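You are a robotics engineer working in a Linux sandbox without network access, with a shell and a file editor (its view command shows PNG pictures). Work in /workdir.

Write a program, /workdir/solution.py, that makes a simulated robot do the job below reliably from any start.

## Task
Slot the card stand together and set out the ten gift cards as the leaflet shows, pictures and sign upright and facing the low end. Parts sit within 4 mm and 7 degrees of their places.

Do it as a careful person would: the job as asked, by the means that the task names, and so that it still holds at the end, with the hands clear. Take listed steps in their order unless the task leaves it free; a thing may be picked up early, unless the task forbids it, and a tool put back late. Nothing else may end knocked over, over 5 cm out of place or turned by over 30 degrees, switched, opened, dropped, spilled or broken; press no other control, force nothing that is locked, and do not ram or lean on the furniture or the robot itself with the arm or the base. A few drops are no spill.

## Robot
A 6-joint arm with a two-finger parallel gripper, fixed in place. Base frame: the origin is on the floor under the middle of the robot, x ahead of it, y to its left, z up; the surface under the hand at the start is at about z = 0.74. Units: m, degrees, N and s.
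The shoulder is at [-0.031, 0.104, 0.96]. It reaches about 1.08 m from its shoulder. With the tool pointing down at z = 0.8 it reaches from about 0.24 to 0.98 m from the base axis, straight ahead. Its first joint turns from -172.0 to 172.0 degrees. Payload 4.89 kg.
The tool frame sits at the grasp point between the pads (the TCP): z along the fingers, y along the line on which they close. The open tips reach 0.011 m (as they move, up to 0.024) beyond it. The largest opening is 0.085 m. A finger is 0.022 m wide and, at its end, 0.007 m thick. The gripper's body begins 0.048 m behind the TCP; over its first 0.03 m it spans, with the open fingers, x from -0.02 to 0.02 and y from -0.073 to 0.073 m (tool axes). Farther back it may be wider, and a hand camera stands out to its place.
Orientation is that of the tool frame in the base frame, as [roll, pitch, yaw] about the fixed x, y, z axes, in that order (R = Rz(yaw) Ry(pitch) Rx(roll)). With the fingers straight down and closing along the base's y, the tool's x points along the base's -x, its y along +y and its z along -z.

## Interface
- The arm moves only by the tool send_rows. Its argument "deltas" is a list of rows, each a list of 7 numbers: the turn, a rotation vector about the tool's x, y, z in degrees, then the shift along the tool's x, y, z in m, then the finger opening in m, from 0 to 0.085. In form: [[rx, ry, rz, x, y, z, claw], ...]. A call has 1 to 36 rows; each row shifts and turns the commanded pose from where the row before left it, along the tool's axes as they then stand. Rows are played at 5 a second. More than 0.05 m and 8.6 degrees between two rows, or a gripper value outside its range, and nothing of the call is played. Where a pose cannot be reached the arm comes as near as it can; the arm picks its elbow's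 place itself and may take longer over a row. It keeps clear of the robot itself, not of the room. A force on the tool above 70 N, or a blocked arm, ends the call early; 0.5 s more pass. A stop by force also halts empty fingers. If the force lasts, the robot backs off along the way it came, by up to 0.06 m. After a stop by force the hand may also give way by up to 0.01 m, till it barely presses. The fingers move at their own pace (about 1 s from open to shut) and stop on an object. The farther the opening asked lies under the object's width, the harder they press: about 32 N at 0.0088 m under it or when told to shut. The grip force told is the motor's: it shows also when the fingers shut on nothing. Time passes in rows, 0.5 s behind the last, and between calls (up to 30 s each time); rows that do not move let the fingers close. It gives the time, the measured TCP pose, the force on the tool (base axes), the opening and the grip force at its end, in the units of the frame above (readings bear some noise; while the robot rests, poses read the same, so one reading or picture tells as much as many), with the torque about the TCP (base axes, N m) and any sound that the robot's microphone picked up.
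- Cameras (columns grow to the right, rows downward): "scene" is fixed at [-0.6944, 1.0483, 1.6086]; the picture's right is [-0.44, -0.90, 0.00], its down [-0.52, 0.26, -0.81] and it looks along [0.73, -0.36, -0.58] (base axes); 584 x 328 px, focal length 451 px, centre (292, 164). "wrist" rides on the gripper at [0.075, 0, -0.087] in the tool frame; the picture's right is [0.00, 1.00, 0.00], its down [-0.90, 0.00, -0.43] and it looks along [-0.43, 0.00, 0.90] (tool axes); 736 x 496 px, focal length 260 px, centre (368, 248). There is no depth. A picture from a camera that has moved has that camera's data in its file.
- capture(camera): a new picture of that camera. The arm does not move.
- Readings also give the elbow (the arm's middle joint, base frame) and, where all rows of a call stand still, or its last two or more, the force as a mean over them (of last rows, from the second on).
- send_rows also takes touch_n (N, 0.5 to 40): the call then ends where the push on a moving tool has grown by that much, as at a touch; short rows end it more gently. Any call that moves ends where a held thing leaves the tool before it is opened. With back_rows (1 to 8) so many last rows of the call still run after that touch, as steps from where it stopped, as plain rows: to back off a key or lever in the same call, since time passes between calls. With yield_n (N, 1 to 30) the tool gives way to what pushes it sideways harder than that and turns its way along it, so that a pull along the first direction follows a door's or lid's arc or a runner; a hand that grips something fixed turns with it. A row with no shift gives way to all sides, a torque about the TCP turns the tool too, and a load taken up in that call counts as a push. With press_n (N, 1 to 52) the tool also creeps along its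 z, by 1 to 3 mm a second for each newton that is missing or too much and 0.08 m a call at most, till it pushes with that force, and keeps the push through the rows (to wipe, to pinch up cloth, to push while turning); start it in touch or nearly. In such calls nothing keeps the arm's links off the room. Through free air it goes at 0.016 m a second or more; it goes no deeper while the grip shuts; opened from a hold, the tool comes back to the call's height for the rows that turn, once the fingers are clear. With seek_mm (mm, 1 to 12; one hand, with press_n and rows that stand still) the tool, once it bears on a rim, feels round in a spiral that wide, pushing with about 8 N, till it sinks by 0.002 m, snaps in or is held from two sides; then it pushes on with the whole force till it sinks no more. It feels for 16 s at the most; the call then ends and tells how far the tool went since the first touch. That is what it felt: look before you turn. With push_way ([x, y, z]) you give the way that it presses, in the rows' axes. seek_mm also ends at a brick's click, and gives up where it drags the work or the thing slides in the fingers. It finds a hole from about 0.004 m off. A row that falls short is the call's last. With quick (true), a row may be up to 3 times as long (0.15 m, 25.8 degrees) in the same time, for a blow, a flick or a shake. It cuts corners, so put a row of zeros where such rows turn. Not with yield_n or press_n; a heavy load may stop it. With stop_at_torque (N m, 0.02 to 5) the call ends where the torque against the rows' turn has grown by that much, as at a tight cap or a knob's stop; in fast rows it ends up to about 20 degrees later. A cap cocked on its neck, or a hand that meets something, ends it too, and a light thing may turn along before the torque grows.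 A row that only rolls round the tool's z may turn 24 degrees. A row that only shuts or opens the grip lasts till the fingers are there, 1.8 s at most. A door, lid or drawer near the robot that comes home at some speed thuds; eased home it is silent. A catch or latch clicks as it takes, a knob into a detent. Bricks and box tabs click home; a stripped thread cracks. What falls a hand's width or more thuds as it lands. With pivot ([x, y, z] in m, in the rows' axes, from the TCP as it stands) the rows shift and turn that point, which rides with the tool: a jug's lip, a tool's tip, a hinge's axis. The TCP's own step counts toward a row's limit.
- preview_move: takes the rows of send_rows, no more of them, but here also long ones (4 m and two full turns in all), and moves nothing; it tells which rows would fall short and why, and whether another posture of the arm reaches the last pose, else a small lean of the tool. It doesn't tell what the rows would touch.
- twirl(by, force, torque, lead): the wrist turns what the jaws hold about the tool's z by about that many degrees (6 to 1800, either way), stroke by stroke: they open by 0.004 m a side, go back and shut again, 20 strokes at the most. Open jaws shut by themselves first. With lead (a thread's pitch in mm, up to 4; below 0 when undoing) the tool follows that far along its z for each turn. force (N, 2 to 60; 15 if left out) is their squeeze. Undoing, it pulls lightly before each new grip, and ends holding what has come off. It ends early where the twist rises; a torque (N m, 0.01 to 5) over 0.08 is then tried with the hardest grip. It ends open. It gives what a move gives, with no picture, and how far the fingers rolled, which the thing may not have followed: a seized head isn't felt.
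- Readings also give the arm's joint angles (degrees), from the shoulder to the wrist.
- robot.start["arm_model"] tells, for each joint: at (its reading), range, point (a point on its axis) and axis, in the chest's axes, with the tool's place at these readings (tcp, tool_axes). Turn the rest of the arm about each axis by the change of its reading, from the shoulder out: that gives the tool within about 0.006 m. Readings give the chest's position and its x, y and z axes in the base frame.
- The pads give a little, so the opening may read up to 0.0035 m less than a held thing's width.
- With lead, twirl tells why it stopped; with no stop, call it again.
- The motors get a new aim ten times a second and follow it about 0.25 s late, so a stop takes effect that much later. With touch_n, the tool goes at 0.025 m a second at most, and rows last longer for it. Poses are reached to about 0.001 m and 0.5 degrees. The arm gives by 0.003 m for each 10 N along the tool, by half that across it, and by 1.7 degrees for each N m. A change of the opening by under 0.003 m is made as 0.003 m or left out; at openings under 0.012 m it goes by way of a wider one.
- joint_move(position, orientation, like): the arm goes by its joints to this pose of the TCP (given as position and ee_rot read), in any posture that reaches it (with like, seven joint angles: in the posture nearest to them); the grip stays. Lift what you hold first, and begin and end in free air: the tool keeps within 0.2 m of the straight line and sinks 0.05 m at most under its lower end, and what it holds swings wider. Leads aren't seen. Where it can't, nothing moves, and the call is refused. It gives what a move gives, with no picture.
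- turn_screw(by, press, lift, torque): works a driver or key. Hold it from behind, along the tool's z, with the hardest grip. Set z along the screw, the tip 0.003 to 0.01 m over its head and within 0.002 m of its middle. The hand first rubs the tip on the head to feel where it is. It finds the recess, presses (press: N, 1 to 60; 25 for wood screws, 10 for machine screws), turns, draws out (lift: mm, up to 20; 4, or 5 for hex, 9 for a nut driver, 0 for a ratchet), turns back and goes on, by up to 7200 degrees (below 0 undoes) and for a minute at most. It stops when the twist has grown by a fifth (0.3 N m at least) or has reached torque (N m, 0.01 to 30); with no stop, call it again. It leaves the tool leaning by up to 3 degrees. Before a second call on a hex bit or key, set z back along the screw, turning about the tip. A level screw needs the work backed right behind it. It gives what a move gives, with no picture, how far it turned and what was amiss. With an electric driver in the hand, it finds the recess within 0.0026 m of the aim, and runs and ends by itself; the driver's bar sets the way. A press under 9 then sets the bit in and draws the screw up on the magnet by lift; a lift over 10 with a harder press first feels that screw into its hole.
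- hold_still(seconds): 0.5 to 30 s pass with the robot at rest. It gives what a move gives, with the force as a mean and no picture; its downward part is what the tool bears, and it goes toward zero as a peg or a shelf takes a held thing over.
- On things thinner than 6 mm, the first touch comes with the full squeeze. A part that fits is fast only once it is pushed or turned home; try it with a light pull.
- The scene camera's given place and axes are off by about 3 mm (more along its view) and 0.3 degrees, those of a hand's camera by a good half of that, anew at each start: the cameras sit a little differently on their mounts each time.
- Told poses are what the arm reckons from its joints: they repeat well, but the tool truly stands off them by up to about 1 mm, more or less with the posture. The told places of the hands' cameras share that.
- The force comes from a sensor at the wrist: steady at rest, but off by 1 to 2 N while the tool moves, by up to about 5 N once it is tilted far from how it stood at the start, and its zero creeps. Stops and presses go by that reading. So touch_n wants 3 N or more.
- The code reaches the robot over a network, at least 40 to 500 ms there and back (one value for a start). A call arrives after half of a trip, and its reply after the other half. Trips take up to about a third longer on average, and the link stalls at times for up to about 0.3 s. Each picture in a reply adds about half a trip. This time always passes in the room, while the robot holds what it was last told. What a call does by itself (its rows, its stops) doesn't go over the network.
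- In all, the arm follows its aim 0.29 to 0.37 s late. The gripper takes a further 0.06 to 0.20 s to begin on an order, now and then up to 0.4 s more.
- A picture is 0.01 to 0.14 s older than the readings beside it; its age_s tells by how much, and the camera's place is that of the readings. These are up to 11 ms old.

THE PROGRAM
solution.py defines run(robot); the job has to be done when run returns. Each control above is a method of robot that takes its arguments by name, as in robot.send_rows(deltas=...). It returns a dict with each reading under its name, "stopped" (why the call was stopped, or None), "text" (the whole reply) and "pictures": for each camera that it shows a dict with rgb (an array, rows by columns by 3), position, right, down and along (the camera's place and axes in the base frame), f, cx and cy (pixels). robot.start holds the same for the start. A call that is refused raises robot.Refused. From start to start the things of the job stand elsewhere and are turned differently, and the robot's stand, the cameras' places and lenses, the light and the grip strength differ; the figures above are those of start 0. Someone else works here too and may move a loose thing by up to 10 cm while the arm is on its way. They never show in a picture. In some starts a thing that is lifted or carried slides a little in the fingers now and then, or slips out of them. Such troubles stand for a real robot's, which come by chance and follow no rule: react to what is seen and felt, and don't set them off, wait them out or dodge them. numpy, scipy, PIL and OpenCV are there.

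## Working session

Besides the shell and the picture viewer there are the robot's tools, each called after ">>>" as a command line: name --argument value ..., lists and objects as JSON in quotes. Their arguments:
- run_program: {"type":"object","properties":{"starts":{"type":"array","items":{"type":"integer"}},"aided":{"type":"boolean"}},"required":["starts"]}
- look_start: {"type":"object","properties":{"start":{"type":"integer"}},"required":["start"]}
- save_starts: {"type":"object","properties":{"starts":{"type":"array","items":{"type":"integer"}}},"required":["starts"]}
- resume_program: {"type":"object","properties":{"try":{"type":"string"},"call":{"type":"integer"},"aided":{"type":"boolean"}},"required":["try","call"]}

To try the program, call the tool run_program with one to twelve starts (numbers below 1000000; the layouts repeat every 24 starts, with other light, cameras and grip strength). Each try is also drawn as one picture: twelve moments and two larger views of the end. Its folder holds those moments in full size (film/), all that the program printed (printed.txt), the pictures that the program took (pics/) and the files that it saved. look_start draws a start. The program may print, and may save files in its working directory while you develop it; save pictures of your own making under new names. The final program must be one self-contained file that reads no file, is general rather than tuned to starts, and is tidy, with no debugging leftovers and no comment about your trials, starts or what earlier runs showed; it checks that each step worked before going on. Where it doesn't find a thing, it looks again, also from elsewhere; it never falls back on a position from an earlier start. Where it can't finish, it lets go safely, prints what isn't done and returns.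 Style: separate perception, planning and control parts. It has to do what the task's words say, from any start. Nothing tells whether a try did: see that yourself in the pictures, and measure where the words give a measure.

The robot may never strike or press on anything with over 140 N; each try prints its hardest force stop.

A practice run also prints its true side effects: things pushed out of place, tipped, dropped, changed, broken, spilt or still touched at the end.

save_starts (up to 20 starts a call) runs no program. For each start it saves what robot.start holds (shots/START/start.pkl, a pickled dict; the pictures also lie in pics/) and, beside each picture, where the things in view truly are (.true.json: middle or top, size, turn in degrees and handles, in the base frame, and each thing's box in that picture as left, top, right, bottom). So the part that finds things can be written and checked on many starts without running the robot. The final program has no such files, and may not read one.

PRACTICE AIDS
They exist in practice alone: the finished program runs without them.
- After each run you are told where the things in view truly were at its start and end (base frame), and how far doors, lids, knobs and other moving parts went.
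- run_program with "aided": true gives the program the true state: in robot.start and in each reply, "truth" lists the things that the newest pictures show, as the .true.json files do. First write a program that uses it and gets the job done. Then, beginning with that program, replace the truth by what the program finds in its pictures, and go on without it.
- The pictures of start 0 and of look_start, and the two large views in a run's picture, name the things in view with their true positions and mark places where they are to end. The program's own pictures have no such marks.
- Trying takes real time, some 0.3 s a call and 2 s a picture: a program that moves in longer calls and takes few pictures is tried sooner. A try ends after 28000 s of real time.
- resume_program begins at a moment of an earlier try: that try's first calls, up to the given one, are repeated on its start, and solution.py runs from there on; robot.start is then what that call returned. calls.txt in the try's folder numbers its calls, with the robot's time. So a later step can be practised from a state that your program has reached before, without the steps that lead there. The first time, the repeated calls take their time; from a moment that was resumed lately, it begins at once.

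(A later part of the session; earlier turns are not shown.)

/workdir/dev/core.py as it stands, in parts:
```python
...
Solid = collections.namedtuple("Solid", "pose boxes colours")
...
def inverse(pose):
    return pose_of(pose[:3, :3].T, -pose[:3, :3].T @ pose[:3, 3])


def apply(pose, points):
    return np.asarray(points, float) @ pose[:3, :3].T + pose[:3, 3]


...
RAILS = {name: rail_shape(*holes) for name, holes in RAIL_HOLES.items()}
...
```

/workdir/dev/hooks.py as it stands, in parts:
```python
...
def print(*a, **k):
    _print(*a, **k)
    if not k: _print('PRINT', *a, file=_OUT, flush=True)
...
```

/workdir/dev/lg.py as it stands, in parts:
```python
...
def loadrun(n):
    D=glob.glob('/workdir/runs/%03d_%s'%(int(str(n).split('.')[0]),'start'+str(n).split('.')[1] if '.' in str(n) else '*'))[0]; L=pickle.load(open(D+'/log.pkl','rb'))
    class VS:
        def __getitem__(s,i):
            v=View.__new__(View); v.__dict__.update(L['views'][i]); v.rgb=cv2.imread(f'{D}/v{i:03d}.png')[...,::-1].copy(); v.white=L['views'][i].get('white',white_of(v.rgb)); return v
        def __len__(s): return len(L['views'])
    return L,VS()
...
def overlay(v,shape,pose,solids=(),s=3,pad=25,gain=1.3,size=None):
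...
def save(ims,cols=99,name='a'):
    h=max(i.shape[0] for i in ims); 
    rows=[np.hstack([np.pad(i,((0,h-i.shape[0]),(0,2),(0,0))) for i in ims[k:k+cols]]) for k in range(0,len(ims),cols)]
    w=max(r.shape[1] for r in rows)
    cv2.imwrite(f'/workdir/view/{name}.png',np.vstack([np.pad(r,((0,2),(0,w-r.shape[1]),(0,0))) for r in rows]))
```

```bash
cd /workdir && cut -c1-200 runs/018_start6/notes.txt | head -130
```

```text
      fit#0 BOARD v[2] d=[-1.01 -0.49 -0.18 -0.    0.01  0.24] sup=1.00 share=1.00
tray 0.4075279 1.0
calibrated 1.0 [-0.14 -0.09 -0.97  0.1  -0.29  0.12]
cards ['blue', 'green', 'white', 'red', 'orange', 'teal', 'black', 'purple', 'pink', 'yellow'] 0.8125
      fit#1 three slot rail v[8] d=[-1.28 -0.06  0.05  0.01 -0.    0.42] sup=0.44 share=0.47
      fit#2 socket rail v[8] d=[-0.55 -0.22  0.09  0.02  0.    0.03] sup=0.93 share=0.94
      fit#3 three slot rail v[8] d=[-0.49 -0.37  0.08 -0.01  0.   -0.01] sup=0.88 share=0.88
      fit#4 four slot rail v[8] d=[-0.52 -0.35 -0.02  0.02 -0.    0.01] sup=0.81 share=0.82
== left side call 14
      fit#5 SIDE v[9] d=[-0.04  0.34  0.31  0.35 -0.05  0.02] sup=0.91 share=0.96
   recognise left side edges 0.96 0.91 evidence 0.96
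      truth-belief [ 1.66 -0.35 -0.6 ] yaw -90.0 tilt 0 believed 0.3
   grasp [ 10.    -0.    60.15   0.   180.     0.  ] 30.0
   gripped 6.0 [-0.4 -0.1  0.8]
      truth-belief [ 0.88 -1.31 -1.56] yaw -89.7 tilt 0 believed 0.2
      fit#6 BOARD v[10] d=[ 0.08 -0.25 -0.07  0.02 -0.01  0.01] sup=0.99 share=0.99
   feel 24 [ 0.  0. -8.] -> [ 0.06 -0.11  0.53] F [-0.    0.57  1.  ]
      fit#7 SIDE v[11] d=[ 0.66  0.3  -0.23 -0.23  0.2  -0.01] sup=0.75 share=0.85
   recognise left side edges 0.85 0.75 evidence 0.74
      truth-belief [-0.29 -1.94 -0.01] yaw -90.0 tilt 0 believed 0.3
released left side [ 0.66  0.3  -0.23 -0.23  0.2  -0.01] True
== left side call 28
== right side call 28
      fit#8 SIDE v[12] d=[-0.47 -0.66  0.06  0.04  0.02  0.19] sup=0.85 share=0.91
   recognise right side edges 0.91 0.85 evidence 0.97
      truth-belief [-1.19  0.25 -0.29] yaw -90.2 tilt 0 believed 0.0
   grasp [ 10.    -0.    60.15   0.   180.     0.  ] 30.0
   gripped 6.0 [0.4 0.  0.2]
      truth-belief [-0.54 -1.23 -0.69] yaw -90.0 tilt 0 believed 0.2
      fit#9 BOARD v[13] d=[ 0.16  0.24  0.08 -0.01  0.11 -0.02] sup=0.94 share=0.96
   feel 38 [ 0.  0. -8.] -> [-0.03  0.04  0.11] F [ 0.35 -0.49  1.  ]
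      fit#10 SIDE v[14] d=[-0.38  1.12  0.06  3.46  0.38 -0.64] sup=0.45 share=0.51
   recognise right side edges 0.51 0.45 evidence 0.76
      truth-belief [-1.01  0.99 -0.12] yaw -89.3 tilt 0 believed 3.5
released right side [-0.38  1.12  0.06  3.46  0.38 -0.64] False
== right side call 42
      fit#11 SIDE v[15] d=[-0.11 -0.41 -0.04  1.25 -0.19  0.54] sup=0.54 share=0.67
   recognise right side edges 0.67 0.54 evidence 0.88
      truth-belief [-0.75 -0.39 -0.08] yaw -89.9 tilt 0 believed 1.3
   grasp [ 10.    -0.    60.15   0.   180.     0.  ] 30.0
   gripped 6.0 [ 0.7 -0.4  0. ]
      truth-belief [-0.67 -1.44 -0.15] yaw -89.9 tilt 0 believed 0.2
      fit#12 BOARD v[16] d=[-0.18  0.23 -0.27  0.01  0.09 -0.05] sup=0.94 share=0.96
   feel 52 [ 0.  0. -8.] -> [-0.22 -0.5   0.34] F [-0.57 -0.14  1.5 ]
      fit#13 SIDE v[17] d=[ 0.03  0.62  0.46  3.31 -0.18 -0.67] sup=0.35 share=0.48
   recognise right side edges 0.48 0.35 evidence 0.76
      truth-belief [-0.4   0.49 -0.07] yaw -89.3 tilt 0 believed 3.3
released right side [ 0.03  0.62  0.46  3.31 -0.18 -0.67] False
== right side call 56
      fit#14 SIDE v[18] d=[-0.49 -0.53  0.18  0.01 -0.09  0.62] sup=0.89 share=0.94
   recognise right side edges 0.94 0.89 evidence 0.88
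      truth-belief [ 0.14 -1.68 -0.3 ] yaw -89.9 tilt 0 believed 0.2
   grasp [ 10.    -0.    60.15   0.   180.     0.  ] 30.0
   gripped 6.0 [ 0.3 -0.3  0.2]
      truth-belief [ 0.26 -1.09 -1.  ] yaw -89.8 tilt 0 believed 0.1
      fit#15 BOARD v[19] d=[ 0.12 -0.29  0.45  0.09 -0.01  0.  ] sup=0.94 share=0.96
   feel 66 [ 0.  0. -8.] -> [0.28 0.08 0.37] F [-0.28 -0.28  1.1 ]
      fit#16 SIDE v[20] d=[ 0.56  0.26  0.39 -0.37 -0.04 -0.19] sup=0.91 share=0.93
   recognise right side edges 0.93 0.91 evidence 0.82
      truth-belief [-0.05 -1.31 -0.54] yaw -89.7 tilt 0 believed 0.4
released right side [ 0.56  0.26  0.39 -0.37 -0.04 -0.19] True
== right side call 70
== socket rail call 70
      fit#17 socket rail v[21] d=[ 0.19  0.17  0.6   0.    0.03 -0.01] sup=0.97 share=0.97
   recognise socket rail edges 0.97 0.97 evidence 0.96
      truth-belief [ 0.65  0.98 -1.13] yaw 180.0 tilt 0 believed 0.1
   grasp [  0.     0.    11.83 180.     0.     0.  ] 38.0
   gripped 24.0 [0.2 0.  0.4]
      fit#18 socket rail v[22] d=[ 0.1  -0.29 -0.2   0.05 -0.28 -0.02] sup=0.70 share=0.72
      truth-belief [ 1.14 -0.26 -1.  ] yaw 179.9 tilt 8 believed 8.1
      fit#19 BOARD v[22] d=[-0.3  -0.02 -0.09  0.02 -0.11 -0.02] sup=1.00 share=1.00
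      fit#20 SIDE v[22] d=[-0.06  0.09  0.03 -0.1  -0.   -0.01] sup=0.85 share=0.89
      fit#21 SIDE v[22] d=[ 0.33 -0.13  0.01  0.37  0.01 -0.01] sup=0.81 share=0.88
   feel 80 [ 0  3 -3] -> [-0.03  3.01  7.23] F [ 0.21 -0.35  0.9 ]
   feel 81 [ 0.   -5.    8.03] -> [-0.4  -4.84  8.15] F [-0.    1.84 -0.  ]
   feel 82 [ 0.   -5.24 -7.  ] -> [ 0.36 -4.19  6.05] F [0.42 2.69 1.69]
   feel 83 [ 0.6  -5.24 -7.  ] -> [ 0.97 -3.73  5.46] F [0.14 1.7  0.5 ]
   feel 84 [-0.6  -5.24 -7.  ] -> [-0.96 -4.66  6.35] F [-0.22  3.75  1.89]
   feel 85 [ 1.2  -5.24 -7.  ] -> [ 1.54 -4.21  6.06] F [-0.22  2.34  0.99]
   feel 86 [-1.2  -5.24 -7.  ] -> [-1.01 -3.77  5.56] F [0.06 2.48 1.69]
   feel 87 [ 0.3  -5.24 -7.  ] -> [ 0.41 -3.44  5.26] F [-0.01  2.69  1.29]
   feel 88 [-0.3  -5.24 -7.  ] -> [ 0.15 -3.65  5.35] F [0.21 2.62 0.89]
   feel 89 [ 0.9  -5.24 -7.  ] -> [ 0.76 -3.51  5.16] F [-0.29  2.27  1.19]
   feel 90 [-0.9  -5.24 -7.  ] -> [-0.91 -4.12  5.56] F [-0.    2.69  0.39]
   feel 91 [ 1.8  -5.24 -7.  ] -> [ 2.41 -3.58  3.46] F [0.42 2.83 1.19]
   feel 92 [-1.8  -5.24 -7.  ] -> [-1.78 -3.47  3.46] F [0.56 2.98 2.09]
      fit#22 socket rail v[23] d=[ 1.55 -1.64  2.17 -0.    0.99  0.03] sup=0.88 share=0.88
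   recognise socket rail edges 0.88 0.88 evidence 0.10
      truth-belief [ 1.37 -0.43 -0.92] yaw -180.0 tilt 1 believed 1.1
released socket rail [ 1.55 -1.64  2.17 -0.    0.99  0.03] False
== socket rail call 96
      fit#23 socket rail v[24] d=[-0.23 -0.16  0.28 -0.01  0.09 -0.01] sup=0.87 share=0.88
   recognise socket rail edges 0.88 0.87 evidence 0.10
      truth-belief [ 1.61 -0.26 -1.2 ] yaw -179.9 tilt 1 believed 1.2
   grasp [  0.     0.    11.83 180.     0.     0.  ] 38.0
   gripped 24.0 [0.  0.6 0.1]
      fit#24 socket rail v[25] d=[ 0.64 -0.27 -0.37  0.06 -0.23 -0.16] sup=0.71 share=0.72
      truth-belief [ 2.23 -0.4  -1.45] yaw -179.7 tilt 8 believed 8.0
      fit#25 BOARD v[25] d=[-0.14 -0.55  0.07  0.01 -0.07  0.05] sup=0.99 share=0.99
      fit#26 SIDE v[25] d=[-0.39 -0.01  0.02  0.01 -0.   -0.  ] sup=0.69 share=0.86
      fit#27 SIDE v[25] d=[-0.86 -0.02  0.04 -0.02 -0.02  0.01] sup=0.50 share=0.85
   feel 106 [ 0  3 -3] -> [0.11 3.07 7.16] F [ 0.14 -0.42  1.1 ]
   feel 107 [ 0.   -5.    7.96] -> [ 0.26 -4.82  8.19] F [-0.    1.13  0.4 ]
   feel 108 [ 0.   -5.22 -7.  ] -> [ 0.02 -3.86  6.59] F [-0.    2.83  1.19]
   feel 109 [ 0.6  -5.22 -7.  ] -> [ 0.79 -3.95  6.69] F [-0.43  2.26  0.79]
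   feel 110 [-0.6  -5.22 -7.  ] -> [-0.29 -3.54  6.09] F [-0.21  1.34  0.2 ]
   feel 111 [ 1.2  -5.22 -7.  ] -> [ 1.26 -3.78  6.28] F [0.28 3.26 1.49]
   feel 112 [-1.2  -5.22 -7.  ] -> [-1.49 -3.87  6.79] F [0.71 2.13 1.79]
   feel 113 [ 0.3  -5.22 -7.  ] -> [ 0.51 -3.67  6.08] F [0.28 2.41 0.59]
   feel 114 [-0.3  -5.22 -7.  ] -> [ 0.13 -3.46  5.88] F [0.14 3.26 1.59]
   feel 115 [ 0.9  -5.22 -7.  ] -> [ 0.98 -3.64  6.  ] F [0.14 2.55 1.09]
   feel 116 [-0.9  -5.22 -7.  ] -> [-0.62 -3.73  6.49] F [-0.07  2.2   1.39]
   feel 117 [ 1.8  -5.22 -7.  ] -> [ 1.88 -4.1   6.39] F [-0.    1.56  0.6 ]
   feel 118 [-1.8  -5.22 -7.  ] -> [-2.13 -4.02  6.58] F [0.35 3.05 1.59]
      fit#28 socket rail v[26] d=[-0.97 -0.48  4.41 -0.03 -0.11 -0.01] sup=0.87 share=0.87
   recognise socket rail edges 0.87 0.87 evidence 0.10
      truth-belief [ 1.16 -0.36 -1.27] yaw -180.0 tilt 0 believed 0.2
released socket rail [-0.97 -0.48  4.41 -0.03 -0.11 -0.01] False
== socket rail call 122
      fit#29 socket rail v[27] d=[ 0.01 -0.15 -0.15 -0.01  0.03  0.02] sup=0.85 share=0.86
   recognise socket rail edges 0.86 0.85 evidence 0.10
      truth-belief [ 1.16 -0.21 -1.12] yaw -180.0 tilt 0 believed 0.1
   grasp [  0.     0.    11.83 180.     0.     0.  ] 38.0
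   gripped 24.0 [-0.3  0.2  1.5]
      fit#30 socket rail v[28] d=[ 0.36 -0.24 -0.05  0.05 -0.16  0.  ] sup=0.70 share=0.71
      truth-belief [ 1.47 -0.04 -1.49] yaw -179.8 tilt 8 believed 7.9
      fit#31 BOARD v[28] d=[ 0.08 -0.14  0.1   0.03 -0.03  0.01] sup=0.98 share=0.99
      fit#32 SIDE v[28] d=[-0.37  0.02  0.03 -0.03 -0.01 -0.  ] sup=0.92 share=0.89
      fit#33 SIDE v[28] d=[-0.08 -0.02  0.02  0.02  0.01 -0.  ] sup=0.56 share=0.84
   feel 132 [ 0  3 -3] -> [-0.18  3.03  7.24] F [ 0.07 -0.63  0.6 ]
```

View /workdir/runs/018_start6/film.png

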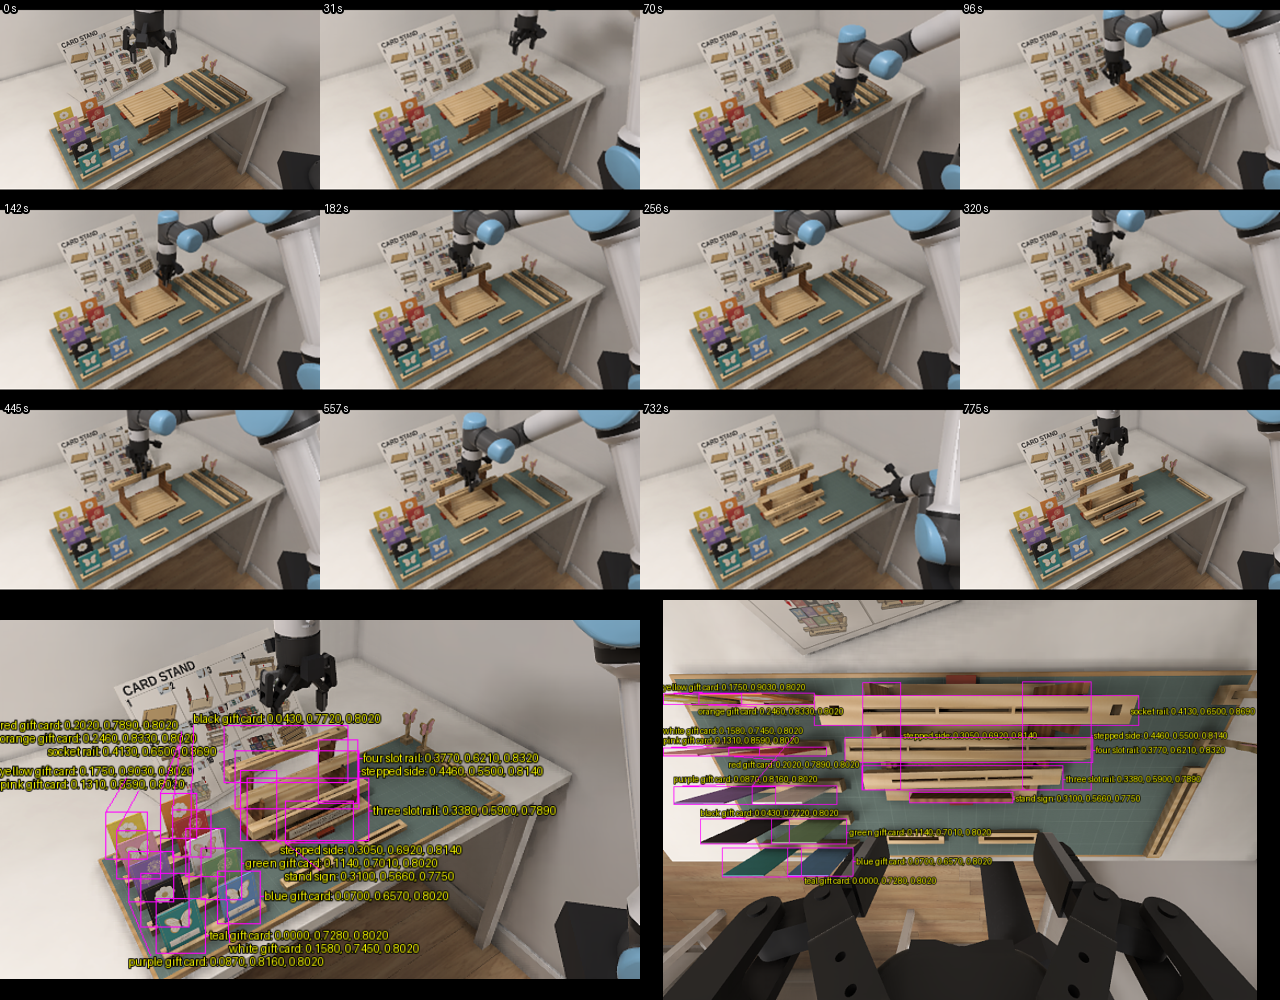

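```bash
cd /workdir && grep -n "def insert_rail" -A32 src_v1/m6*.py; grep -v "fit#\|truth-belief" runs/018_start6/notes.txt | cut -c1-150 | awk '/== four slot rail/{f=1} f' | head -60
```

```text
== four slot rail call 226
   recognise four slot rail edges 0.94 0.94 evidence 1.00
   grasp [  0.     0.    16.83 180.     0.     0.  ] 38.0
   gripped 24.0 [ 0.1 -0.3 -0.3]
   feel 238 [ 0  3 -3] -> [-0.19  3.12  7.8 ] F [0.64 0.07 0.1 ]
   feel 239 [ 0.  -5.   8.6] -> [ 0.31 -1.58  9.03] F [ 0.21  1.76 -0.61]
   feel 240 [ 0.   -1.98 -7.  ] -> [ 0.12 -1.13  5.92] F [-0.14  1.28  0.59]
   feel 241 [ 0.6  -1.98 -7.  ] -> [ 0.43 -0.78  3.83] F [-0.14  0.71  0.3 ]
   feel 242 [-0.6  -1.98 -7.  ] -> [-0.3  -0.61  3.73] F [0.35 0.64 0.2 ]
   feel 243 [ 1.2  -1.98 -7.  ] -> [ 1.08 -0.66  3.83] F [-0.49  1.35  0.89]
   feel 244 [-1.2  -1.98 -7.  ] -> [-1.23 -0.74  2.85] F [0.57 3.25 0.28]
   feel 245 [ 0.3  -1.98 -7.  ] -> [ 0.53 -0.52  2.64] F [0.5  1.2  0.29]
   feel 246 [-0.3  -1.98 -7.  ] -> [-0.01 -0.52  2.64] F [0.35 0.78 0.2 ]
   feel 247 [ 0.9  -1.98 -7.  ] -> [ 0.91 -0.47  2.63] F [0.21 1.06 0.29]
   feel 248 [-0.9  -1.98 -7.  ] -> [-0.79 -0.47  2.54] F [ 0.35  0.78 -0.1 ]
   feel 249 [ 1.8  -1.98 -7.  ] -> [ 1.76 -0.44  2.64] F [-0.56  3.4   0.48]
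   feel 250 [-1.8  -1.98 -7.  ] -> [-1.63 -0.44  2.64] F [ 1.49  3.61 -0.12]
   recognise four slot rail edges 0.89 0.89 evidence 0.18
released four slot rail [-1.71 -0.71  1.73 -0.01 -0.83 -0.05] False
== four slot rail call 254
NO PLAN four slot rail [-2.54  8.39 71.7   0.28 -0.92 -0.02]
== three slot rail call 254
   recognise three slot rail edges 1.00 1.00 evidence 1.00
   grasp [  0.     0.    18.33 180.     0.     0.  ] 38.0
   gripped 0.0 [0.5 0.  0.2]
PRINT three slot rail: the fingers did not close on the three slot rail
== three slot rail call 262
   recognise three slot rail edges 0.99 0.99 evidence 1.00
   grasp [  0.     0.    11.83 180.     0.     0.  ] 38.0
   gripped 24.0 [-0.3 -0.5  1.7]
   feel 278 [ 0  3 -3] -> [0.45 2.99 7.76] F [-0.14  0.14 -0.5 ]
   feel 279 [ 0.   -5.    8.56] -> [-0.03 -2.41  8.54] F [ 0.42  0.14 -0.2 ]
   feel 280 [ 0.   -2.81 -7.  ] -> [-0.34 -1.92  6.56] F [-0.21  0.63 -0.6 ]
   feel 281 [ 0.6  -2.81 -7.  ] -> [ 0.05 -2.13  6.97] F [-0.71 -0.14  0.3 ]
   feel 282 [-0.6  -2.81 -7.  ] -> [-1.05 -2.06  6.76] F [-0.07  0.49 -0.3 ]
   feel 283 [ 1.2  -2.81 -7.  ] -> [ 1.19 -1.86  6.97] F [-0.49  0.07  0.7 ]
   feel 284 [-1.2  -2.81 -7.  ] -> [-0.76 -1.7   6.23] F [0.28 0.15 1.2 ]
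   feel 285 [ 0.3  -2.81 -7.  ] -> [ 0.1  -1.3   5.83] F [-0.64  0.22  0.9 ]
   feel 286 [-0.3  -2.81 -7.  ] -> [-0.38 -1.37  5.84] F [-0.14  0.85  0.4 ]
   feel 287 [ 0.9  -2.81 -7.  ] -> [ 0.82 -1.44  5.94] F [-0.35  1.34 -0.11]
   feel 288 [-0.9  -2.81 -7.  ] -> [-0.94 -1.51  5.94] F [-0.    1.13  0.49]
   feel 289 [ 1.8  -2.81 -7.  ] -> [ 1.35 -1.7   5.63] F [-0.07  1.06 -0.61]
   feel 290 [-1.8  -2.81 -7.  ] -> [-1.37 -1.51  6.14] F [0.07 0.92 0.9 ]
   recognise three slot rail edges 0.95 0.95 evidence 0.11
released three slot rail [-0.7  -1.38  5.76 -0.04  0.4   0.69] False
== three slot rail call 294
   recognise three slot rail edges 1.00 1.00 evidence 0.08
   grasp [  0.     0.    11.83 180.     0.     0.  ] 38.0
PRINT three slot rail: the fingers met something at the three slot rail
== three slot rail call 300
      ASTRAY [-1.37 -0.54  1.05  0.02 -0.1  -0.21]
   FOUND#0 three slot rail v 53 call 314 mid [  2. -38.  23.] normal slant 15 edges 0.72 evidence 0.21 TRUE [([3.0, -38.0, 21.0], 2)]
NO PLAN three slot rail [   1.6   -28.54   20.18   -0.61 -141.59 -107.97]
== sign call 314
   recognise sign edges 0.64 0.57 evidence 0.83
   grasp [  88.5    -0.     39.52   -0.   -130.     -0.  ] 30.0
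   gripped 6.0 [-0.2  0.1  0.2]
   feel 324 [ 0.  0. -8.] -> [0.83 0.31 1.05] F [ 0.14 -1.13  0.4 ]
   recognise sign edges 0.96 0.79 evidence 0.73
released sign [ 0.   -0.05  0.56 -0.47  0.24 -0.07] True
```

```bash
cd /workdir && grep -v "fit#\|truth-belief" runs/018_start3/notes.txt | cut -c1-170 | head -150
```

```text
tray 0.4364546 1.0
calibrated 1.0 [ 0.77 -2.14  2.73  0.07  0.19 -0.01]
cards ['blue', 'green', 'white', 'red', 'orange', 'teal', 'black', 'purple', 'pink', 'yellow'] 0.8125
== left side call 14
   recognise left side edges 0.75 0.52 evidence 0.97
   grasp [ 10.    -0.    60.15   0.   180.     0.  ] 30.0
   gripped 6.1000000000000005 [-0.2  0.2  0.3]
   feel 24 [ 0.  0. -8.] -> [-0.34  0.31 -0.13] F [0.28 0.14 0.6 ]
   recognise left side edges 0.91 0.76 evidence 0.72
released left side [ 0.42  0.49 -0.14 -0.1   0.54 -0.05] True
== left side call 28
== right side call 28
   recognise right side edges 0.89 0.70 evidence 0.95
   grasp [ 10.    -0.    60.15   0.   180.     0.  ] 30.0
   gripped 6.1000000000000005 [-0.2 -0.2  0.2]
   feel 38 [ 0.  0. -8.] -> [ 0.33 -0.03  0.29] F [-0.28  0.    1.1 ]
   recognise right side edges 0.86 0.81 evidence 0.81
released right side [ 0.19 -0.07  0.35 -0.4   0.01  0.16] True
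== right side call 42
== socket rail call 42
   recognise socket rail edges 0.99 0.99 evidence 0.97
   grasp [  0.     0.    11.83 180.     0.     0.  ] 38.0
   gripped 23.900000000000002 [-0.9 -0.7  1.2]
   feel 53 [ 0  3 -3] -> [0.1  3.44 5.91] F [ 0.28 -0.14  1.1 ]
   feel 54 [ 0.   -5.    6.71] -> [-0.36 -4.69  7.2 ] F [0.71 3.39 1.4 ]
   feel 55 [ 0.   -5.09 -7.  ] -> [ 0.28 -3.08  5.52] F [0.36 2.62 0.4 ]
   feel 56 [ 0.6  -5.09 -7.  ] -> [ 0.47 -3.17  5.52] F [0.78 2.19 0.8 ]
   feel 57 [-0.6  -5.09 -7.  ] -> [-0.03 -3.53  5.82] F [0.85 2.83 1.2 ]
   feel 58 [ 1.2  -5.09 -7.  ] -> [ 0.98 -3.31  4.11] F [0.36 1.91 0.3 ]
   feel 59 [-1.2  -5.09 -7.  ] -> [-1.36 -3.52  4.41] F [0.5  2.76 1.3 ]
   feel 60 [ 0.3  -5.09 -7.  ] -> [ 0.13 -3.45  4.31] F [0.57 2.26 0.5 ]
   feel 61 [-0.3  -5.09 -7.  ] -> [-0.44 -3.55  4.42] F [0.43 2.54 0.7 ]
   feel 62 [ 0.9  -5.09 -7.  ] -> [ 0.9  -4.41  4.93] F [0.21 2.33 1.1 ]
   feel 63 [-0.9  -5.09 -7.  ] -> [-1.   -3.71  4.01] F [0.14 2.26 1.  ]
   feel 64 [ 1.8  -5.09 -7.  ] -> [ 1.97 -3.92  2.61] F [0.36 2.33 0.7 ]
   feel 65 [-1.8  -5.09 -7.  ] -> [-1.78 -4.13  2.71] F [0.43 1.98 0.6 ]
   recognise socket rail edges 0.88 0.88 evidence 0.11
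released socket rail [ 0.14 -1.71  0.86 -0.03 -0.16 -0.05] True
== socket rail call 69
== four slot rail call 69
   recognise four slot rail edges 0.91 0.91 evidence 0.94
   grasp [  0.     0.    18.33 180.     0.     0.  ] 38.0
   gripped 23.900000000000002 [-0.2  0.3  0.2]
   feel 81 [ 0  3 -3] -> [0.09 3.13 4.48] F [0.14 0.56 1.  ]
   feel 82 [ 0.   -5.    5.28] -> [ 0.15 -1.06  5.59] F [-0.14  1.98 -0.4 ]
   feel 83 [ 0.   -1.46 -7.  ] -> [ 0.27 -0.63  1.5 ] F [0.21 1.77 1.7 ]
   feel 84 [ 0.6  -1.46 -7.  ] -> [ 0.47 -0.56  1.5 ] F [0.07 1.34 0.4 ]
   feel 85 [-0.6  -1.46 -7.  ] -> [-0.2  -0.6   1.51] F [0.28 1.27 1.2 ]
   feel 86 [ 1.2  -1.46 -7.  ] -> [ 1.86 -0.46  1.51] F [-0.07  3.32  0.4 ]
   feel 87 [-1.2  -1.46 -7.  ] -> [-0.54 -0.35  1.31] F [0.21 1.77 1.2 ]
   feel 88 [ 0.3  -1.46 -7.  ] -> [ 0.24 -0.28  1.61] F [0.14 1.27 1.  ]
   feel 89 [-0.3  -1.46 -7.  ] -> [-0.13 -0.28  1.5 ] F [0.5  1.34 0.8 ]
   feel 90 [ 0.9  -1.46 -7.  ] -> [ 1.26 -0.36  1.42] F [-0.35  3.32  0.2 ]
   feel 91 [-0.9  -1.46 -7.  ] -> [-0.02 -0.23  1.49] F [0.57 1.27 0.7 ]
   feel 92 [ 1.8  -1.46 -7.  ] -> [ 2.36 -0.74  1.6 ] F [0.07 3.75 0.01]
   feel 93 [-1.8  -1.46 -7.  ] -> [-1.64 -0.35  1.61] F [0.64 1.34 0.8 ]
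   recognise four slot rail edges 0.70 0.69 evidence 0.20
released four slot rail [-0.96 -0.77  0.38  0.1   0.36 -0.04] True
== four slot rail call 97
== three slot rail call 97
   recognise three slot rail edges 0.98 0.98 evidence 0.97
   grasp [  0.     0.    16.83 180.     0.     0.  ] 38.0
   gripped 23.900000000000002 [-0.6  0.1  0.2]
   feel 109 [ 0  3 -3] -> [-0.04  3.3   3.77] F [-0.07  0.49  0.8 ]
   feel 110 [ 0.   -5.    4.57] -> [-0.07 -1.23  4.07] F [ 0.28  0.99 -0.2 ]
   feel 111 [ 0.   -1.63 -7.  ] -> [ 0.   -0.73  0.67] F [-0.07  1.48  0.9 ]
   recognise three slot rail edges 0.92 0.92 evidence 0.18
released three slot rail [-0.25 -1.12  0.82  0.01 -0.06 -0.1 ] True
== three slot rail call 115
== red card call 115
   recognise red card edges 0.83 0.80 evidence 1.07
   grasp [  6.22   0.    94.21 178.46   0.   -23.49] 30.0
   gripped 2.1 [0.1 0.4 0.1]
   feel 125 [ 0.  0. -8.] -> [ 0.03 -0.01 -0.21] F [-0.42  0.42  0.6 ]
   recognise red card edges 0.99 0.97 evidence 0.07
PRINT red card: the red card is not where it should be
== red card call 131
   FOUND#0 red card v 27 call 139 mid [-50.  47. 220.] normal slant 61 edges 0.50 evidence 0.00 TRUE [([-68.0, 59.0, 144.0], 2)]
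   FOUND#1 red card v 31 call 147 mid [-65.  56. 157.] normal slant 93 edges 0.89 evidence 0.29 TRUE [([-68.0, 59.0, 144.0], 2)]
   FOUND#2 red card v 35 call 155 mid [-271.  -55.  -47.] normal slant 90 edges 0.00 evidence 0.00 TRUE [([-68.0, 59.0, 144.0], 2)]
   FOUND#3 red card v 39 call 163 mid [-82.  63. 141.] normal slant 75 edges 1.00 evidence 0.21 TRUE [([-68.0, 59.0, 144.0], 2)]
   FOUND#4 red card v 43 call 171 mid [-110. -142.  -20.] normal slant 180 edges 0.00 evidence 0.00 TRUE [([-68.0, 59.0, 144.0], 2)]
   FOUND#5 red card v 47 call 179 mid [-254. -272.  201.] normal slant 58 edges 0.00 evidence 0.00 TRUE [([-68.0, 59.0, 144.0], 2)]
   FOUND#6 red card v 51 call 187 mid [ 476. -277.  191.] normal slant 99 edges 0.00 evidence 0.00 TRUE [([-68.0, 59.0, 144.0], 2)]
PRINT red card: the red card was not found
== black card call 189
   recognise black card edges 0.80 0.77 evidence 0.94
   grasp [  0.     0.    95.02 180.     0.     0.  ] 30.0
   gripped 2.1 [0.3 0.  0.2]
   feel 200 [ 0.  0. -8.] -> [-0.37  0.23 -1.05] F [-0.14  0.14  0.9 ]
   recognise black card edges 0.36 0.28 evidence 0.16
PRINT black card: the black card is not where it should be
== black card call 206
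   FOUND#7 black card v 58 call 214 mid [78. 88. 22.] normal slant 67 edges 0.29 evidence 0.14 TRUE [([-0.0, 92.0, 135.0], 53)]
   FOUND#8 black card v 62 call 222 mid [84. 77. 31.] normal slant 70 edges 0.42 evidence 0.63 TRUE [([-0.0, 97.0, 125.0], 70)]
   FOUND#9 black card v 66 call 230 mid [ 91.  12. 161.] normal slant 39 edges 0.32 evidence 0.35 TRUE [([-1.0, 96.0, 124.0], 72)]
   FOUND#10 black card v 70 call 238 mid [-104.   13.  -11.] normal slant 15 edges 0.00 evidence -0.68 TRUE [([-1.0, 96.0, 124.0], 72)]
   FOUND#11 black card v 74 call 246 mid [-112.   28.  146.] normal slant 132 edges 0.37 evidence 0.30 TRUE [([-1.0, 96.0, 124.0], 72)]
   FOUND#12 black card v 78 call 254 mid [-24.  86.  54.] normal slant 117 edges 0.45 evidence 0.21 TRUE [([-1.0, 96.0, 124.0], 72)]
   FOUND#13 black card v 82 call 262 mid [-113.   21.  139.] normal slant 85 edges 0.33 evidence 0.00 TRUE [([-1.0, 96.0, 124.0], 72)]
   FOUND#14 black card v 86 call 270 mid [106.  68. -31.] normal slant 154 edges 0.12 evidence 0.39 TRUE [([-1.0, 96.0, 124.0], 72)]
   CALL 278 stopped: None ['heard: thud']
   FOUND#15 black card v 90 call 279 mid [346. -75. 166.] normal slant 180 edges 0.00 evidence 0.00 TRUE [([3.0, 73.0, 2.0], 90)]
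PRINT black card: the black card was not found
== white card call 281
   recognise white card edges 0.68 0.53 evidence 1.32
   grasp [  0.     0.    95.02 180.     0.     0.  ] 30.0
   gripped 2.1 [-0.4  0.1  0.4]
   feel 291 [ 0.  0. -8.] -> [ 0.99 -0.06 -3.32] F [-0.99  0.28  0.8 ]
   recognise white card edges 0.37 0.32 evidence -0.33
PRINT white card: the white card is not where it should be
== white card call 297
   FOUND#16 white card v 97 call 305 mid [-66.  40. 137.] normal slant 72 edges 0.30 evidence 0.35 TRUE [([3.0, 124.0, -11.0], 90)]
   FOUND#17 white card v 101 call 313 mid [-20.  46. 103.] normal slant 85 edges 0.51 evidence 0.48 TRUE [([3.0, 124.0, -11.0], 90)]
   FOUND#18 white card v 105 call 321 mid [ -2.  46. 118.] normal slant 97 edges 0.32 evidence 0.41 TRUE [([3.0, 124.0, -11.0], 90)]
   FOUND#19 white card v 109 call 329 mid [-25.  32. 151.] normal slant 82 edges 0.39 evidence 0.17 TRUE [([3.0, 124.0, -11.0], 90)]
   FOUND#20 white card v 113 call 337 mid [-53.  33. 121.] normal slant 63 edges 0.35 evidence 1.07 TRUE [([3.0, 124.0, -11.0], 90)]
   FOUND#21 white card v 117 call 345 mid [-64.  46.  95.] normal slant 85 edges 0.41 evidence 0.27 TRUE [([3.0, 124.0, -11.0], 90)]
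   FOUND#22 white card v 121 call 353 mid [  8.  41. 117.] normal slant 98 edges 0.55 evidence 0.24 TRUE [([3.0, 124.0, -11.0], 90)]
   FOUND#23 white card v 125 call 362 mid [-96.  24. 171.] normal slant 98 edges 0.57 evidence 0.10 TRUE [([3.0, 124.0, -11.0], 90)]
   FOUND#24 white card v 129 call 370 mid [-53. -24. 147.] normal slant 87 edges 0.54 evidence 0.35 TRUE [([3.0, 124.0, -11.0], 90)]
   FOUND#25 white card v 133 call 378 mid [-60.  45. 132.] normal slant 89 edges 0.43 evidence 0.14 TRUE [([3.0, 124.0, -11.0], 90)]
PRINT white card: the white card was not found
== blue card call 380
   recognise blue card edges 0.82 0.70 evidence 1.02
   grasp [  0.     0.    95.02 180.     0.     0.  ] 30.0
   gripped 2.1 [-0.1  0.6 -0.3]
   feel 390 [ 0.  0. -8.] -> [-0.37  0.06  0.47] F [-0.57  0.14  1.  ]
   recognise blue card edges 0.86 0.75 evidence 0.78
released blue card [-0.17  0.28  0.11 -3.96  0.17  0.13] True
== blue card call 394
== purple card call 394
   recognise purple card edges 0.82 0.72 evidence 1.08
   grasp [  0.     0.    95.02 180.     0.     0.  ] 30.0
   gripped 2.1 [-0.1  0.6  0. ]
   feel 404 [ 0.  0. -8.] -> [-0.37 -0.01  0.26] F [-0.5   0.35  0.2 ]
   recognise purple card edges 0.51 0.33 evidence 0.94
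released purple card [-0.99 -0.53 -0.36 -5.71 -0.4   0.63] True
== purple card call 408
== orange card call 408
   recognise orange card edges 0.90 0.84 evidence 0.44
   grasp [  6.22   0.    94.21 178.46   0.   -23.49] 30.0
   gripped 2.1 [-0.2  0.3 -0.2]
   feel 418 [ 0.  0. -8.] -> [-0.02 -0.05  0.57] F [-0.28 -0.    0.1 ]
   recognise orange card edges 0.70 0.62 evidence 0.64
released orange card [-0.86  0.22  2.29 -2.91  1.07  1.04] True
== orange card call 422
== teal card call 422
   recognise teal card edges 0.85 0.77 evidence 0.85
   grasp [  0.     0.    95.02 180.     0.     0.  ] 30.0
```

```bash
cd /workdir && grep -v "fit#\|truth-belief" runs/018_start3/notes.txt | cut -c1-170 | sed -n '151,290p' | grep -v "feel 6[5-9]"
```

```text
   gripped 2.1 [0.  0.4 0. ]
   feel 432 [ 0.  0. -8.] -> [-0.   -0.46  1.11] F [-0.35  0.49  0.8 ]
   recognise teal card edges 0.84 0.74 evidence 0.76
released teal card [ 0.07 -0.12  1.52 -3.62  0.31  0.31] True
== teal card call 436
== pink card call 436
   recognise pink card edges 0.82 0.71 evidence 0.93
   grasp [  6.22   0.    94.21 178.46   0.   -23.49] 30.0
   gripped 2.1 [-0.1  0.6  0.4]
   feel 444 [ 0.  0. -8.] -> [-0.95  0.23 -0.01] F [-0.49  0.35  0.6 ]
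   recognise pink card edges 0.92 0.86 evidence 1.04
released pink card [ 0.04  0.11  0.57 -1.92 -0.02 -0.2 ] True
== pink card call 448
   recognise pink card edges 0.85 0.74 evidence 1.06
   grasp [  0.     0.   101.02 180.     0.     0.  ] 30.0
   gripped 2.1 [0.3 0.6 0.3]
   feel 458 [ 0.  0. -8.] -> [0.46 0.41 0.01] F [-0.35  0.35  0.8 ]
   recognise pink card edges 0.83 0.70 evidence 0.94
released pink card [-0.04  0.18 -0.17 -2.26  0.22  0.21] True
== pink card call 462
== green card call 462
   recognise green card edges 0.82 0.70 evidence 1.26
   grasp [  0.     0.    98.02 180.     0.     0.  ] 30.0
   gripped 2.1 [0.2 0.6 0.4]
   feel 472 [ 0.  0. -8.] -> [ 0.28  0.17 -0.8 ] F [-0.42  0.28  0.3 ]
   recognise green card edges 0.93 0.88 evidence 1.20
released green card [ 0.4  -0.11 -0.05 -1.96 -0.06  0.11] True
== green card call 476
== yellow card call 476
   recognise yellow card edges 0.92 0.80 evidence 0.29
   grasp [ 13.78   0.    90.68 171.67   0.   -54.13] 30.0
   gripped 2.1 [0.1 0.8 0.7]
   feel 484 [ 0.  0. -8.] -> [0.18 0.08 0.06] F [-0.64  0.64  0.9 ]
   recognise yellow card edges 0.91 0.80 evidence 1.02
released yellow card [ 0.03 -0.02  0.03 -4.31  0.1   0.03] True
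== yellow card call 488
   recognise yellow card edges 0.81 0.68 evidence 1.02
   grasp [  0.     0.    98.02 180.     0.     0.  ] 30.0
   gripped 2.1 [0.2 0.3 0.2]
   feel 498 [ 0.  0. -8.] -> [-0.58  0.38 -0.42] F [-0.5   0.64  0.4 ]
   recognise yellow card edges 0.62 0.57 evidence 0.89
released yellow card [-0.79  0.14  5.35 -3.18  0.19  0.2 ] False
== yellow card call 502
   recognise yellow card edges 0.58 0.47 evidence 0.95
   grasp [  0.     0.   101.02 180.     0.     0.  ] 10.0
   gripped 2.1 [-0.2  0.3  0.4]
   feel 512 [ 0.  0. -8.] -> [-0.11  0.52  5.35] F [-0.35  0.64  0.7 ]
   recognise yellow card edges 0.63 0.63 evidence 1.03
released yellow card [-0.22  0.24  2.28 -2.11  0.05  0.2 ] True
== yellow card call 516
== left butterfly call 516
   recognise left butterfly edges 0.92 0.90 evidence 0.77
   grasp [  6.25   0.    88.32 178.46   0.   -23.49] 30.0
   gripped 6.1000000000000005 [0.1 0.7 0.2]
   feel 526 [ 0.  0. -8.] -> [ 0.23 -0.2  -8.12] F [-0.43  0.57  0.4 ]
   CALL 527 stopped: None ['heard: thud']
   recognise left butterfly edges 0.06 0.04 evidence -0.10
PRINT left butterfly: the left butterfly is not where it should be
== left butterfly call 532
   FOUND#26 left butterfly v 168 call 540 mid [-176.   58.   14.] normal slant 89 edges 0.83 evidence 0.67 TRUE []
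NO PLAN left butterfly [-129.29   58.     -9.91   92.86   -0.38 -153.54]
== right butterfly call 540
   recognise right butterfly edges 0.54 0.25 evidence -0.03
PRINT right butterfly: the right butterfly is not where it should be
== right butterfly call 544
   FOUND#27 right butterfly v 173 call 552 mid [107.  46. 108.] normal slant 25 edges 0.77 evidence 0.30 TRUE []
   FOUND#28 right butterfly v 177 call 560 mid [-98.  41. 125.] normal slant 150 edges 0.29 evidence 0.32 TRUE []
   FOUND#29 right butterfly v 181 call 568 mid [412.  28. -36.] normal slant 105 edges 0.44 evidence 0.18 TRUE []
   FOUND#30 right butterfly v 185 call 576 mid [ 237. -123.   44.] normal slant 66 edges 0.00 evidence 0.00 TRUE []
   FOUND#31 right butterfly v 189 call 585 mid [-50.  41. 122.] normal slant 50 edges 0.84 evidence 0.63 TRUE []
   FOUND#32 right butterfly v 193 call 593 mid [ -4. 108. -15.] normal slant 86 edges 0.33 evidence 0.30 TRUE []
   FOUND#33 right butterfly v 197 call 601 mid [ -2.  41. 122.] normal slant 128 edges 0.77 evidence 0.69 TRUE []
   FOUND#34 right butterfly v 201 call 609 mid [ -7. 107. -11.] normal slant 85 edges 0.32 evidence 0.34 TRUE []
   FOUND#35 right butterfly v 205 call 617 mid [ -70. -128.  148.] normal slant 90 edges 0.00 evidence 0.00 TRUE []
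PRINT right butterfly: the right butterfly was not found
== sign call 619
   recognise sign edges 0.75 0.56 evidence 0.90
   grasp [  88.5    -0.     39.52   -0.   -130.     -0.  ] 30.0
   gripped 6.1000000000000005 [1.4 0.1 1.5]
   feel 629 [ 0.  0. -8.] -> [0.04 0.19 0.34] F [-0.07  0.49  1.3 ]
   recognise sign edges 0.87 0.71 evidence 0.76
released sign [-0.01  0.65  6.8   7.22  0.22  0.1 ] False
== sign call 633
   recognise sign edges 0.88 0.76 evidence 0.80
   grasp [  88.5    -0.     39.52   -0.   -130.     -0.  ] 24.0
   gripped 6.3 [1.3 1.1 1.8]
      ASTRAY [-1.83  0.83  2.94 -0.15 -0.42  0.56]
      ASTRAY [ 1.75 -1.39 -3.19  0.07  0.56 -0.62]
   feel 643 [ 0.  0. -8.] -> [ 0.25  0.4  22.12] F [0.07 0.21 1.4 ]
   feel 645 [ 0.  -7.5 -3. ] -> [-0.09 -7.58 22.25] F [-0.07  0.78  1.6 ]
   feel 647 [ 0.  0. -8.] -> [-0.18  0.35  9.38] F [-0.21  0.35  1.2 ]
   feel 648 [-0.7  0.  -8. ] -> [-0.89 -0.07  9.38] F [-0.    0.57  1.1 ]
   feel 649 [ 0.  -0.7 -8. ] -> [-0.11 -0.99  9.38] F [0.07 0.64 0.8 ]
PRINT sign: the sign does not go in
== sign call 676
   FOUND#36 sign v 214 call 685 mid [  2. -64.  14.] normal slant 44 edges 0.73 evidence 0.87 TRUE [([2.0, -64.0, 16.0], 52)]
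      orient [None, np.float64(-0.39761808310052693), None, np.float64(0.821541297446284)]
NO PLAN sign [  2.7  -76.66   2.15 -46.42  -2.29   1.18]
      ASTRAY [-0.79 -1.42 -0.32 -0.39 -0.2   1.79]
PRINT not done: ['red card', 'black card', 'white card', 'left butterfly', 'right butterfly', 'sign']
PRINT calls 689 views 220 real 1681
```

View /workdir/runs/018_start3/film.png

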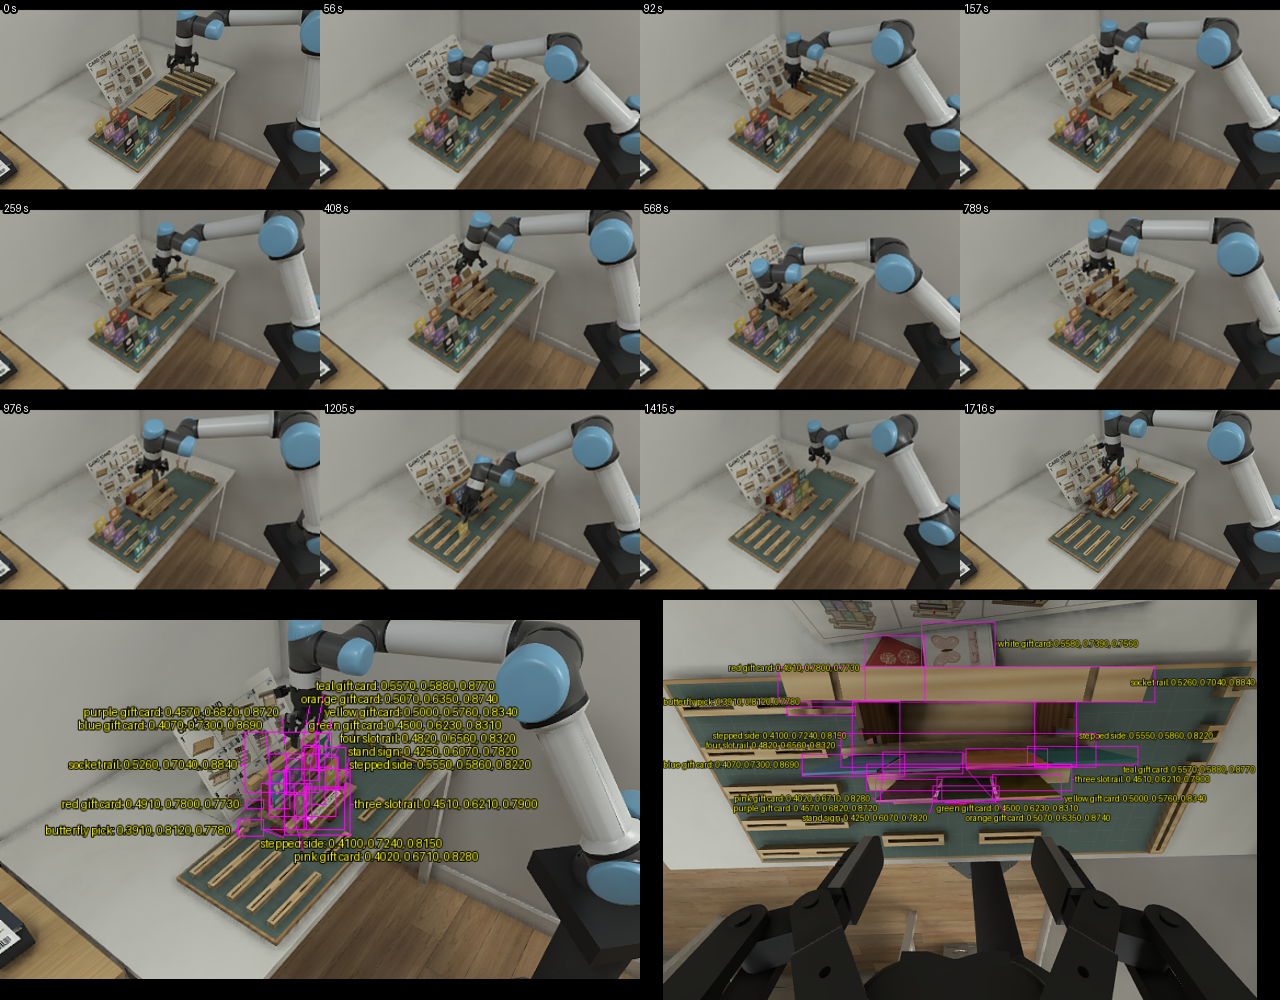

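```bash
cd /workdir && awk '/== three slot rail call 254/{f=1} f' runs/018_start6/notes.txt | head -16 | cut -c1-170; cat > dev/t_x.py <<'E'
from lg import *
L,V=loadrun('18.6')
K=list(L['checkpoints'].values())[0]['kit']
last=None
for v in L['views']:
    t=v['truth']
    if not t: continue
    for x in (t['things'] if isinstance(t,dict) else t):
        if x['name']=='three slot rail':
            c=(apply(inverse(K),np.array(x['centre'])*1000).round().tolist(),x['yaw'],x['tilt'])
            if c!=last: print(v['index'],v['call'],c)
            last=c
E
cd dev && python3 t_x.py; cat ../runs/018_start6/calls.txt | sed -n '255,263p' | cut -c1-250
```

```text
== three slot rail call 254
      fit#59 three slot rail v[42] d=[-0.91 -0.01  0.87  0.01 -0.32  0.03] sup=1.00 share=1.00
   recognise three slot rail edges 1.00 1.00 evidence 1.00
      truth-belief [-0.74 -0.85 -1.37] yaw -0.0 tilt 0 believed 0.3
   grasp [  0.     0.    18.33 180.     0.     0.  ] 38.0
   gripped 0.0 [0.5 0.  0.2]
PRINT three slot rail: the fingers did not close on the three slot rail
== three slot rail call 262
      fit#60 three slot rail v[43] d=[-0.52 -0.37  0.11  0.01  0.    0.48] sup=0.44 share=0.49
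      fit#61 three slot rail v[43] d=[-0.    0.32  0.23  0.06 -0.01 -0.23] sup=0.97 share=0.98
      fit#62 socket rail v[44] d=[-1.93  0.5   0.03  0.   -0.    0.51] sup=0.30 share=0.61
      fit#63 three slot rail v[46] d=[ 0.28  0.29  0.56 -0.01 -0.08  0.02] sup=0.99 share=0.99
   recognise three slot rail edges 0.99 0.99 evidence 1.00
      truth-belief [ 0.3   0.64 -1.25] yaw -179.8 tilt 0 believed 0.1
   grasp [  0.     0.    11.83 180.     0.     0.  ] 38.0
   gripped 24.0 [-0.3 -0.5  1.7]
2 2 ([258.0, -59.0, -2.0], 45.0, 0)
32 174 ([257.0, -60.0, -2.0], 45.0, 0)
43 264 ([165.0, -81.0, -2.0], 45.0, 0)
47 276 ([1.0, -35.0, 49.0], 137.0, 15)
48 294 ([1.0, -40.0, 22.0], 136.0, 1)
50 302 ([3.0, -38.0, 21.0], 136.0, 2)
255 576.0 s send_rows
256 578.3 s send_rows
257 578.4 s capture
258 580.9 s send_rows
259 584.6 s send_rows
260 586.2 s send_rows
261 588.3 s send_rows
262 590.5 s send_rows
263 598.6 s send_rows
```

```bash
cd /workdir && grep -n "TOPPER" runs/018_start3/notes.txt | head -3; cat > dev/t_ov.py <<'E'
"""t_ov.py RUN fit# ...: overlays of logged fits"""
from lg import *
L,V=loadrun(sys.argv[1]); ims=[]
for n in sys.argv[2:]:
    f=L['fits'][int(n)]; sh={**globals(),**RAILS}[f['shape']]; v=V[f['views'][0]]; so=[Solid(*s) for s in f['solids']]
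    im=overlay(v,sh,f['pose'],so,size=(420,330)); cv2.putText(im,n,(5,15),0,0.5,(0,255,255),1); ims.append(im)
save(ims,3)
E
grep "fit#.*\(TOPPER\|SIDE v\[1[47]\]\)" runs/018_start3/notes.txt runs/018_start6/notes.txt | cut -c1-140
```

```text
317:      fit#66 TOPPER v[165] d=[-0.52 -0.72  0.23 -0.23  0.04  0.28] sup=0.90 share=0.92
324:      fit#68 TOPPER v[167] d=[-0.05 -0.41 -1.6   3.26  2.87  0.16] sup=0.04 share=0.06
331:      fit#69 TOPPER v[172] d=[-0.72 -1.21  0.03  1.7   2.24 -2.24] sup=0.25 share=0.54
runs/018_start3/notes.txt:      fit#10 SIDE v[14] d=[ 0.19 -0.07  0.35 -0.4   0.01  0.16] sup=0.81 share=0.86
runs/018_start3/notes.txt:      fit#66 TOPPER v[165] d=[-0.52 -0.72  0.23 -0.23  0.04  0.28] sup=0.90 share=0.92
runs/018_start3/notes.txt:      fit#68 TOPPER v[167] d=[-0.05 -0.41 -1.6   3.26  2.87  0.16] sup=0.04 share=0.06
runs/018_start3/notes.txt:      fit#69 TOPPER v[172] d=[-0.72 -1.21  0.03  1.7   2.24 -2.24] sup=0.25 share=0.54
runs/018_start6/notes.txt:      fit#10 SIDE v[14] d=[-0.38  1.12  0.06  3.46  0.38 -0.64] sup=0.45 share=0.51
runs/018_start6/notes.txt:      fit#13 SIDE v[17] d=[ 0.03  0.62  0.46  3.31 -0.18 -0.67] sup=0.35 share=0.48
```

```bash
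cd /workdir/dev && python3 t_ov.py 18.3 66 69 && python3 - <<'E'
from lg import *
L,V=loadrun('18.3')
a=cv2.imread('/workdir/view/a.png')
im=cv2.resize(V[172].rgb[...,::-1],None,fx=330/496,fy=330/496)
save([a[:330],im])
E
```

```text
(no output)
```

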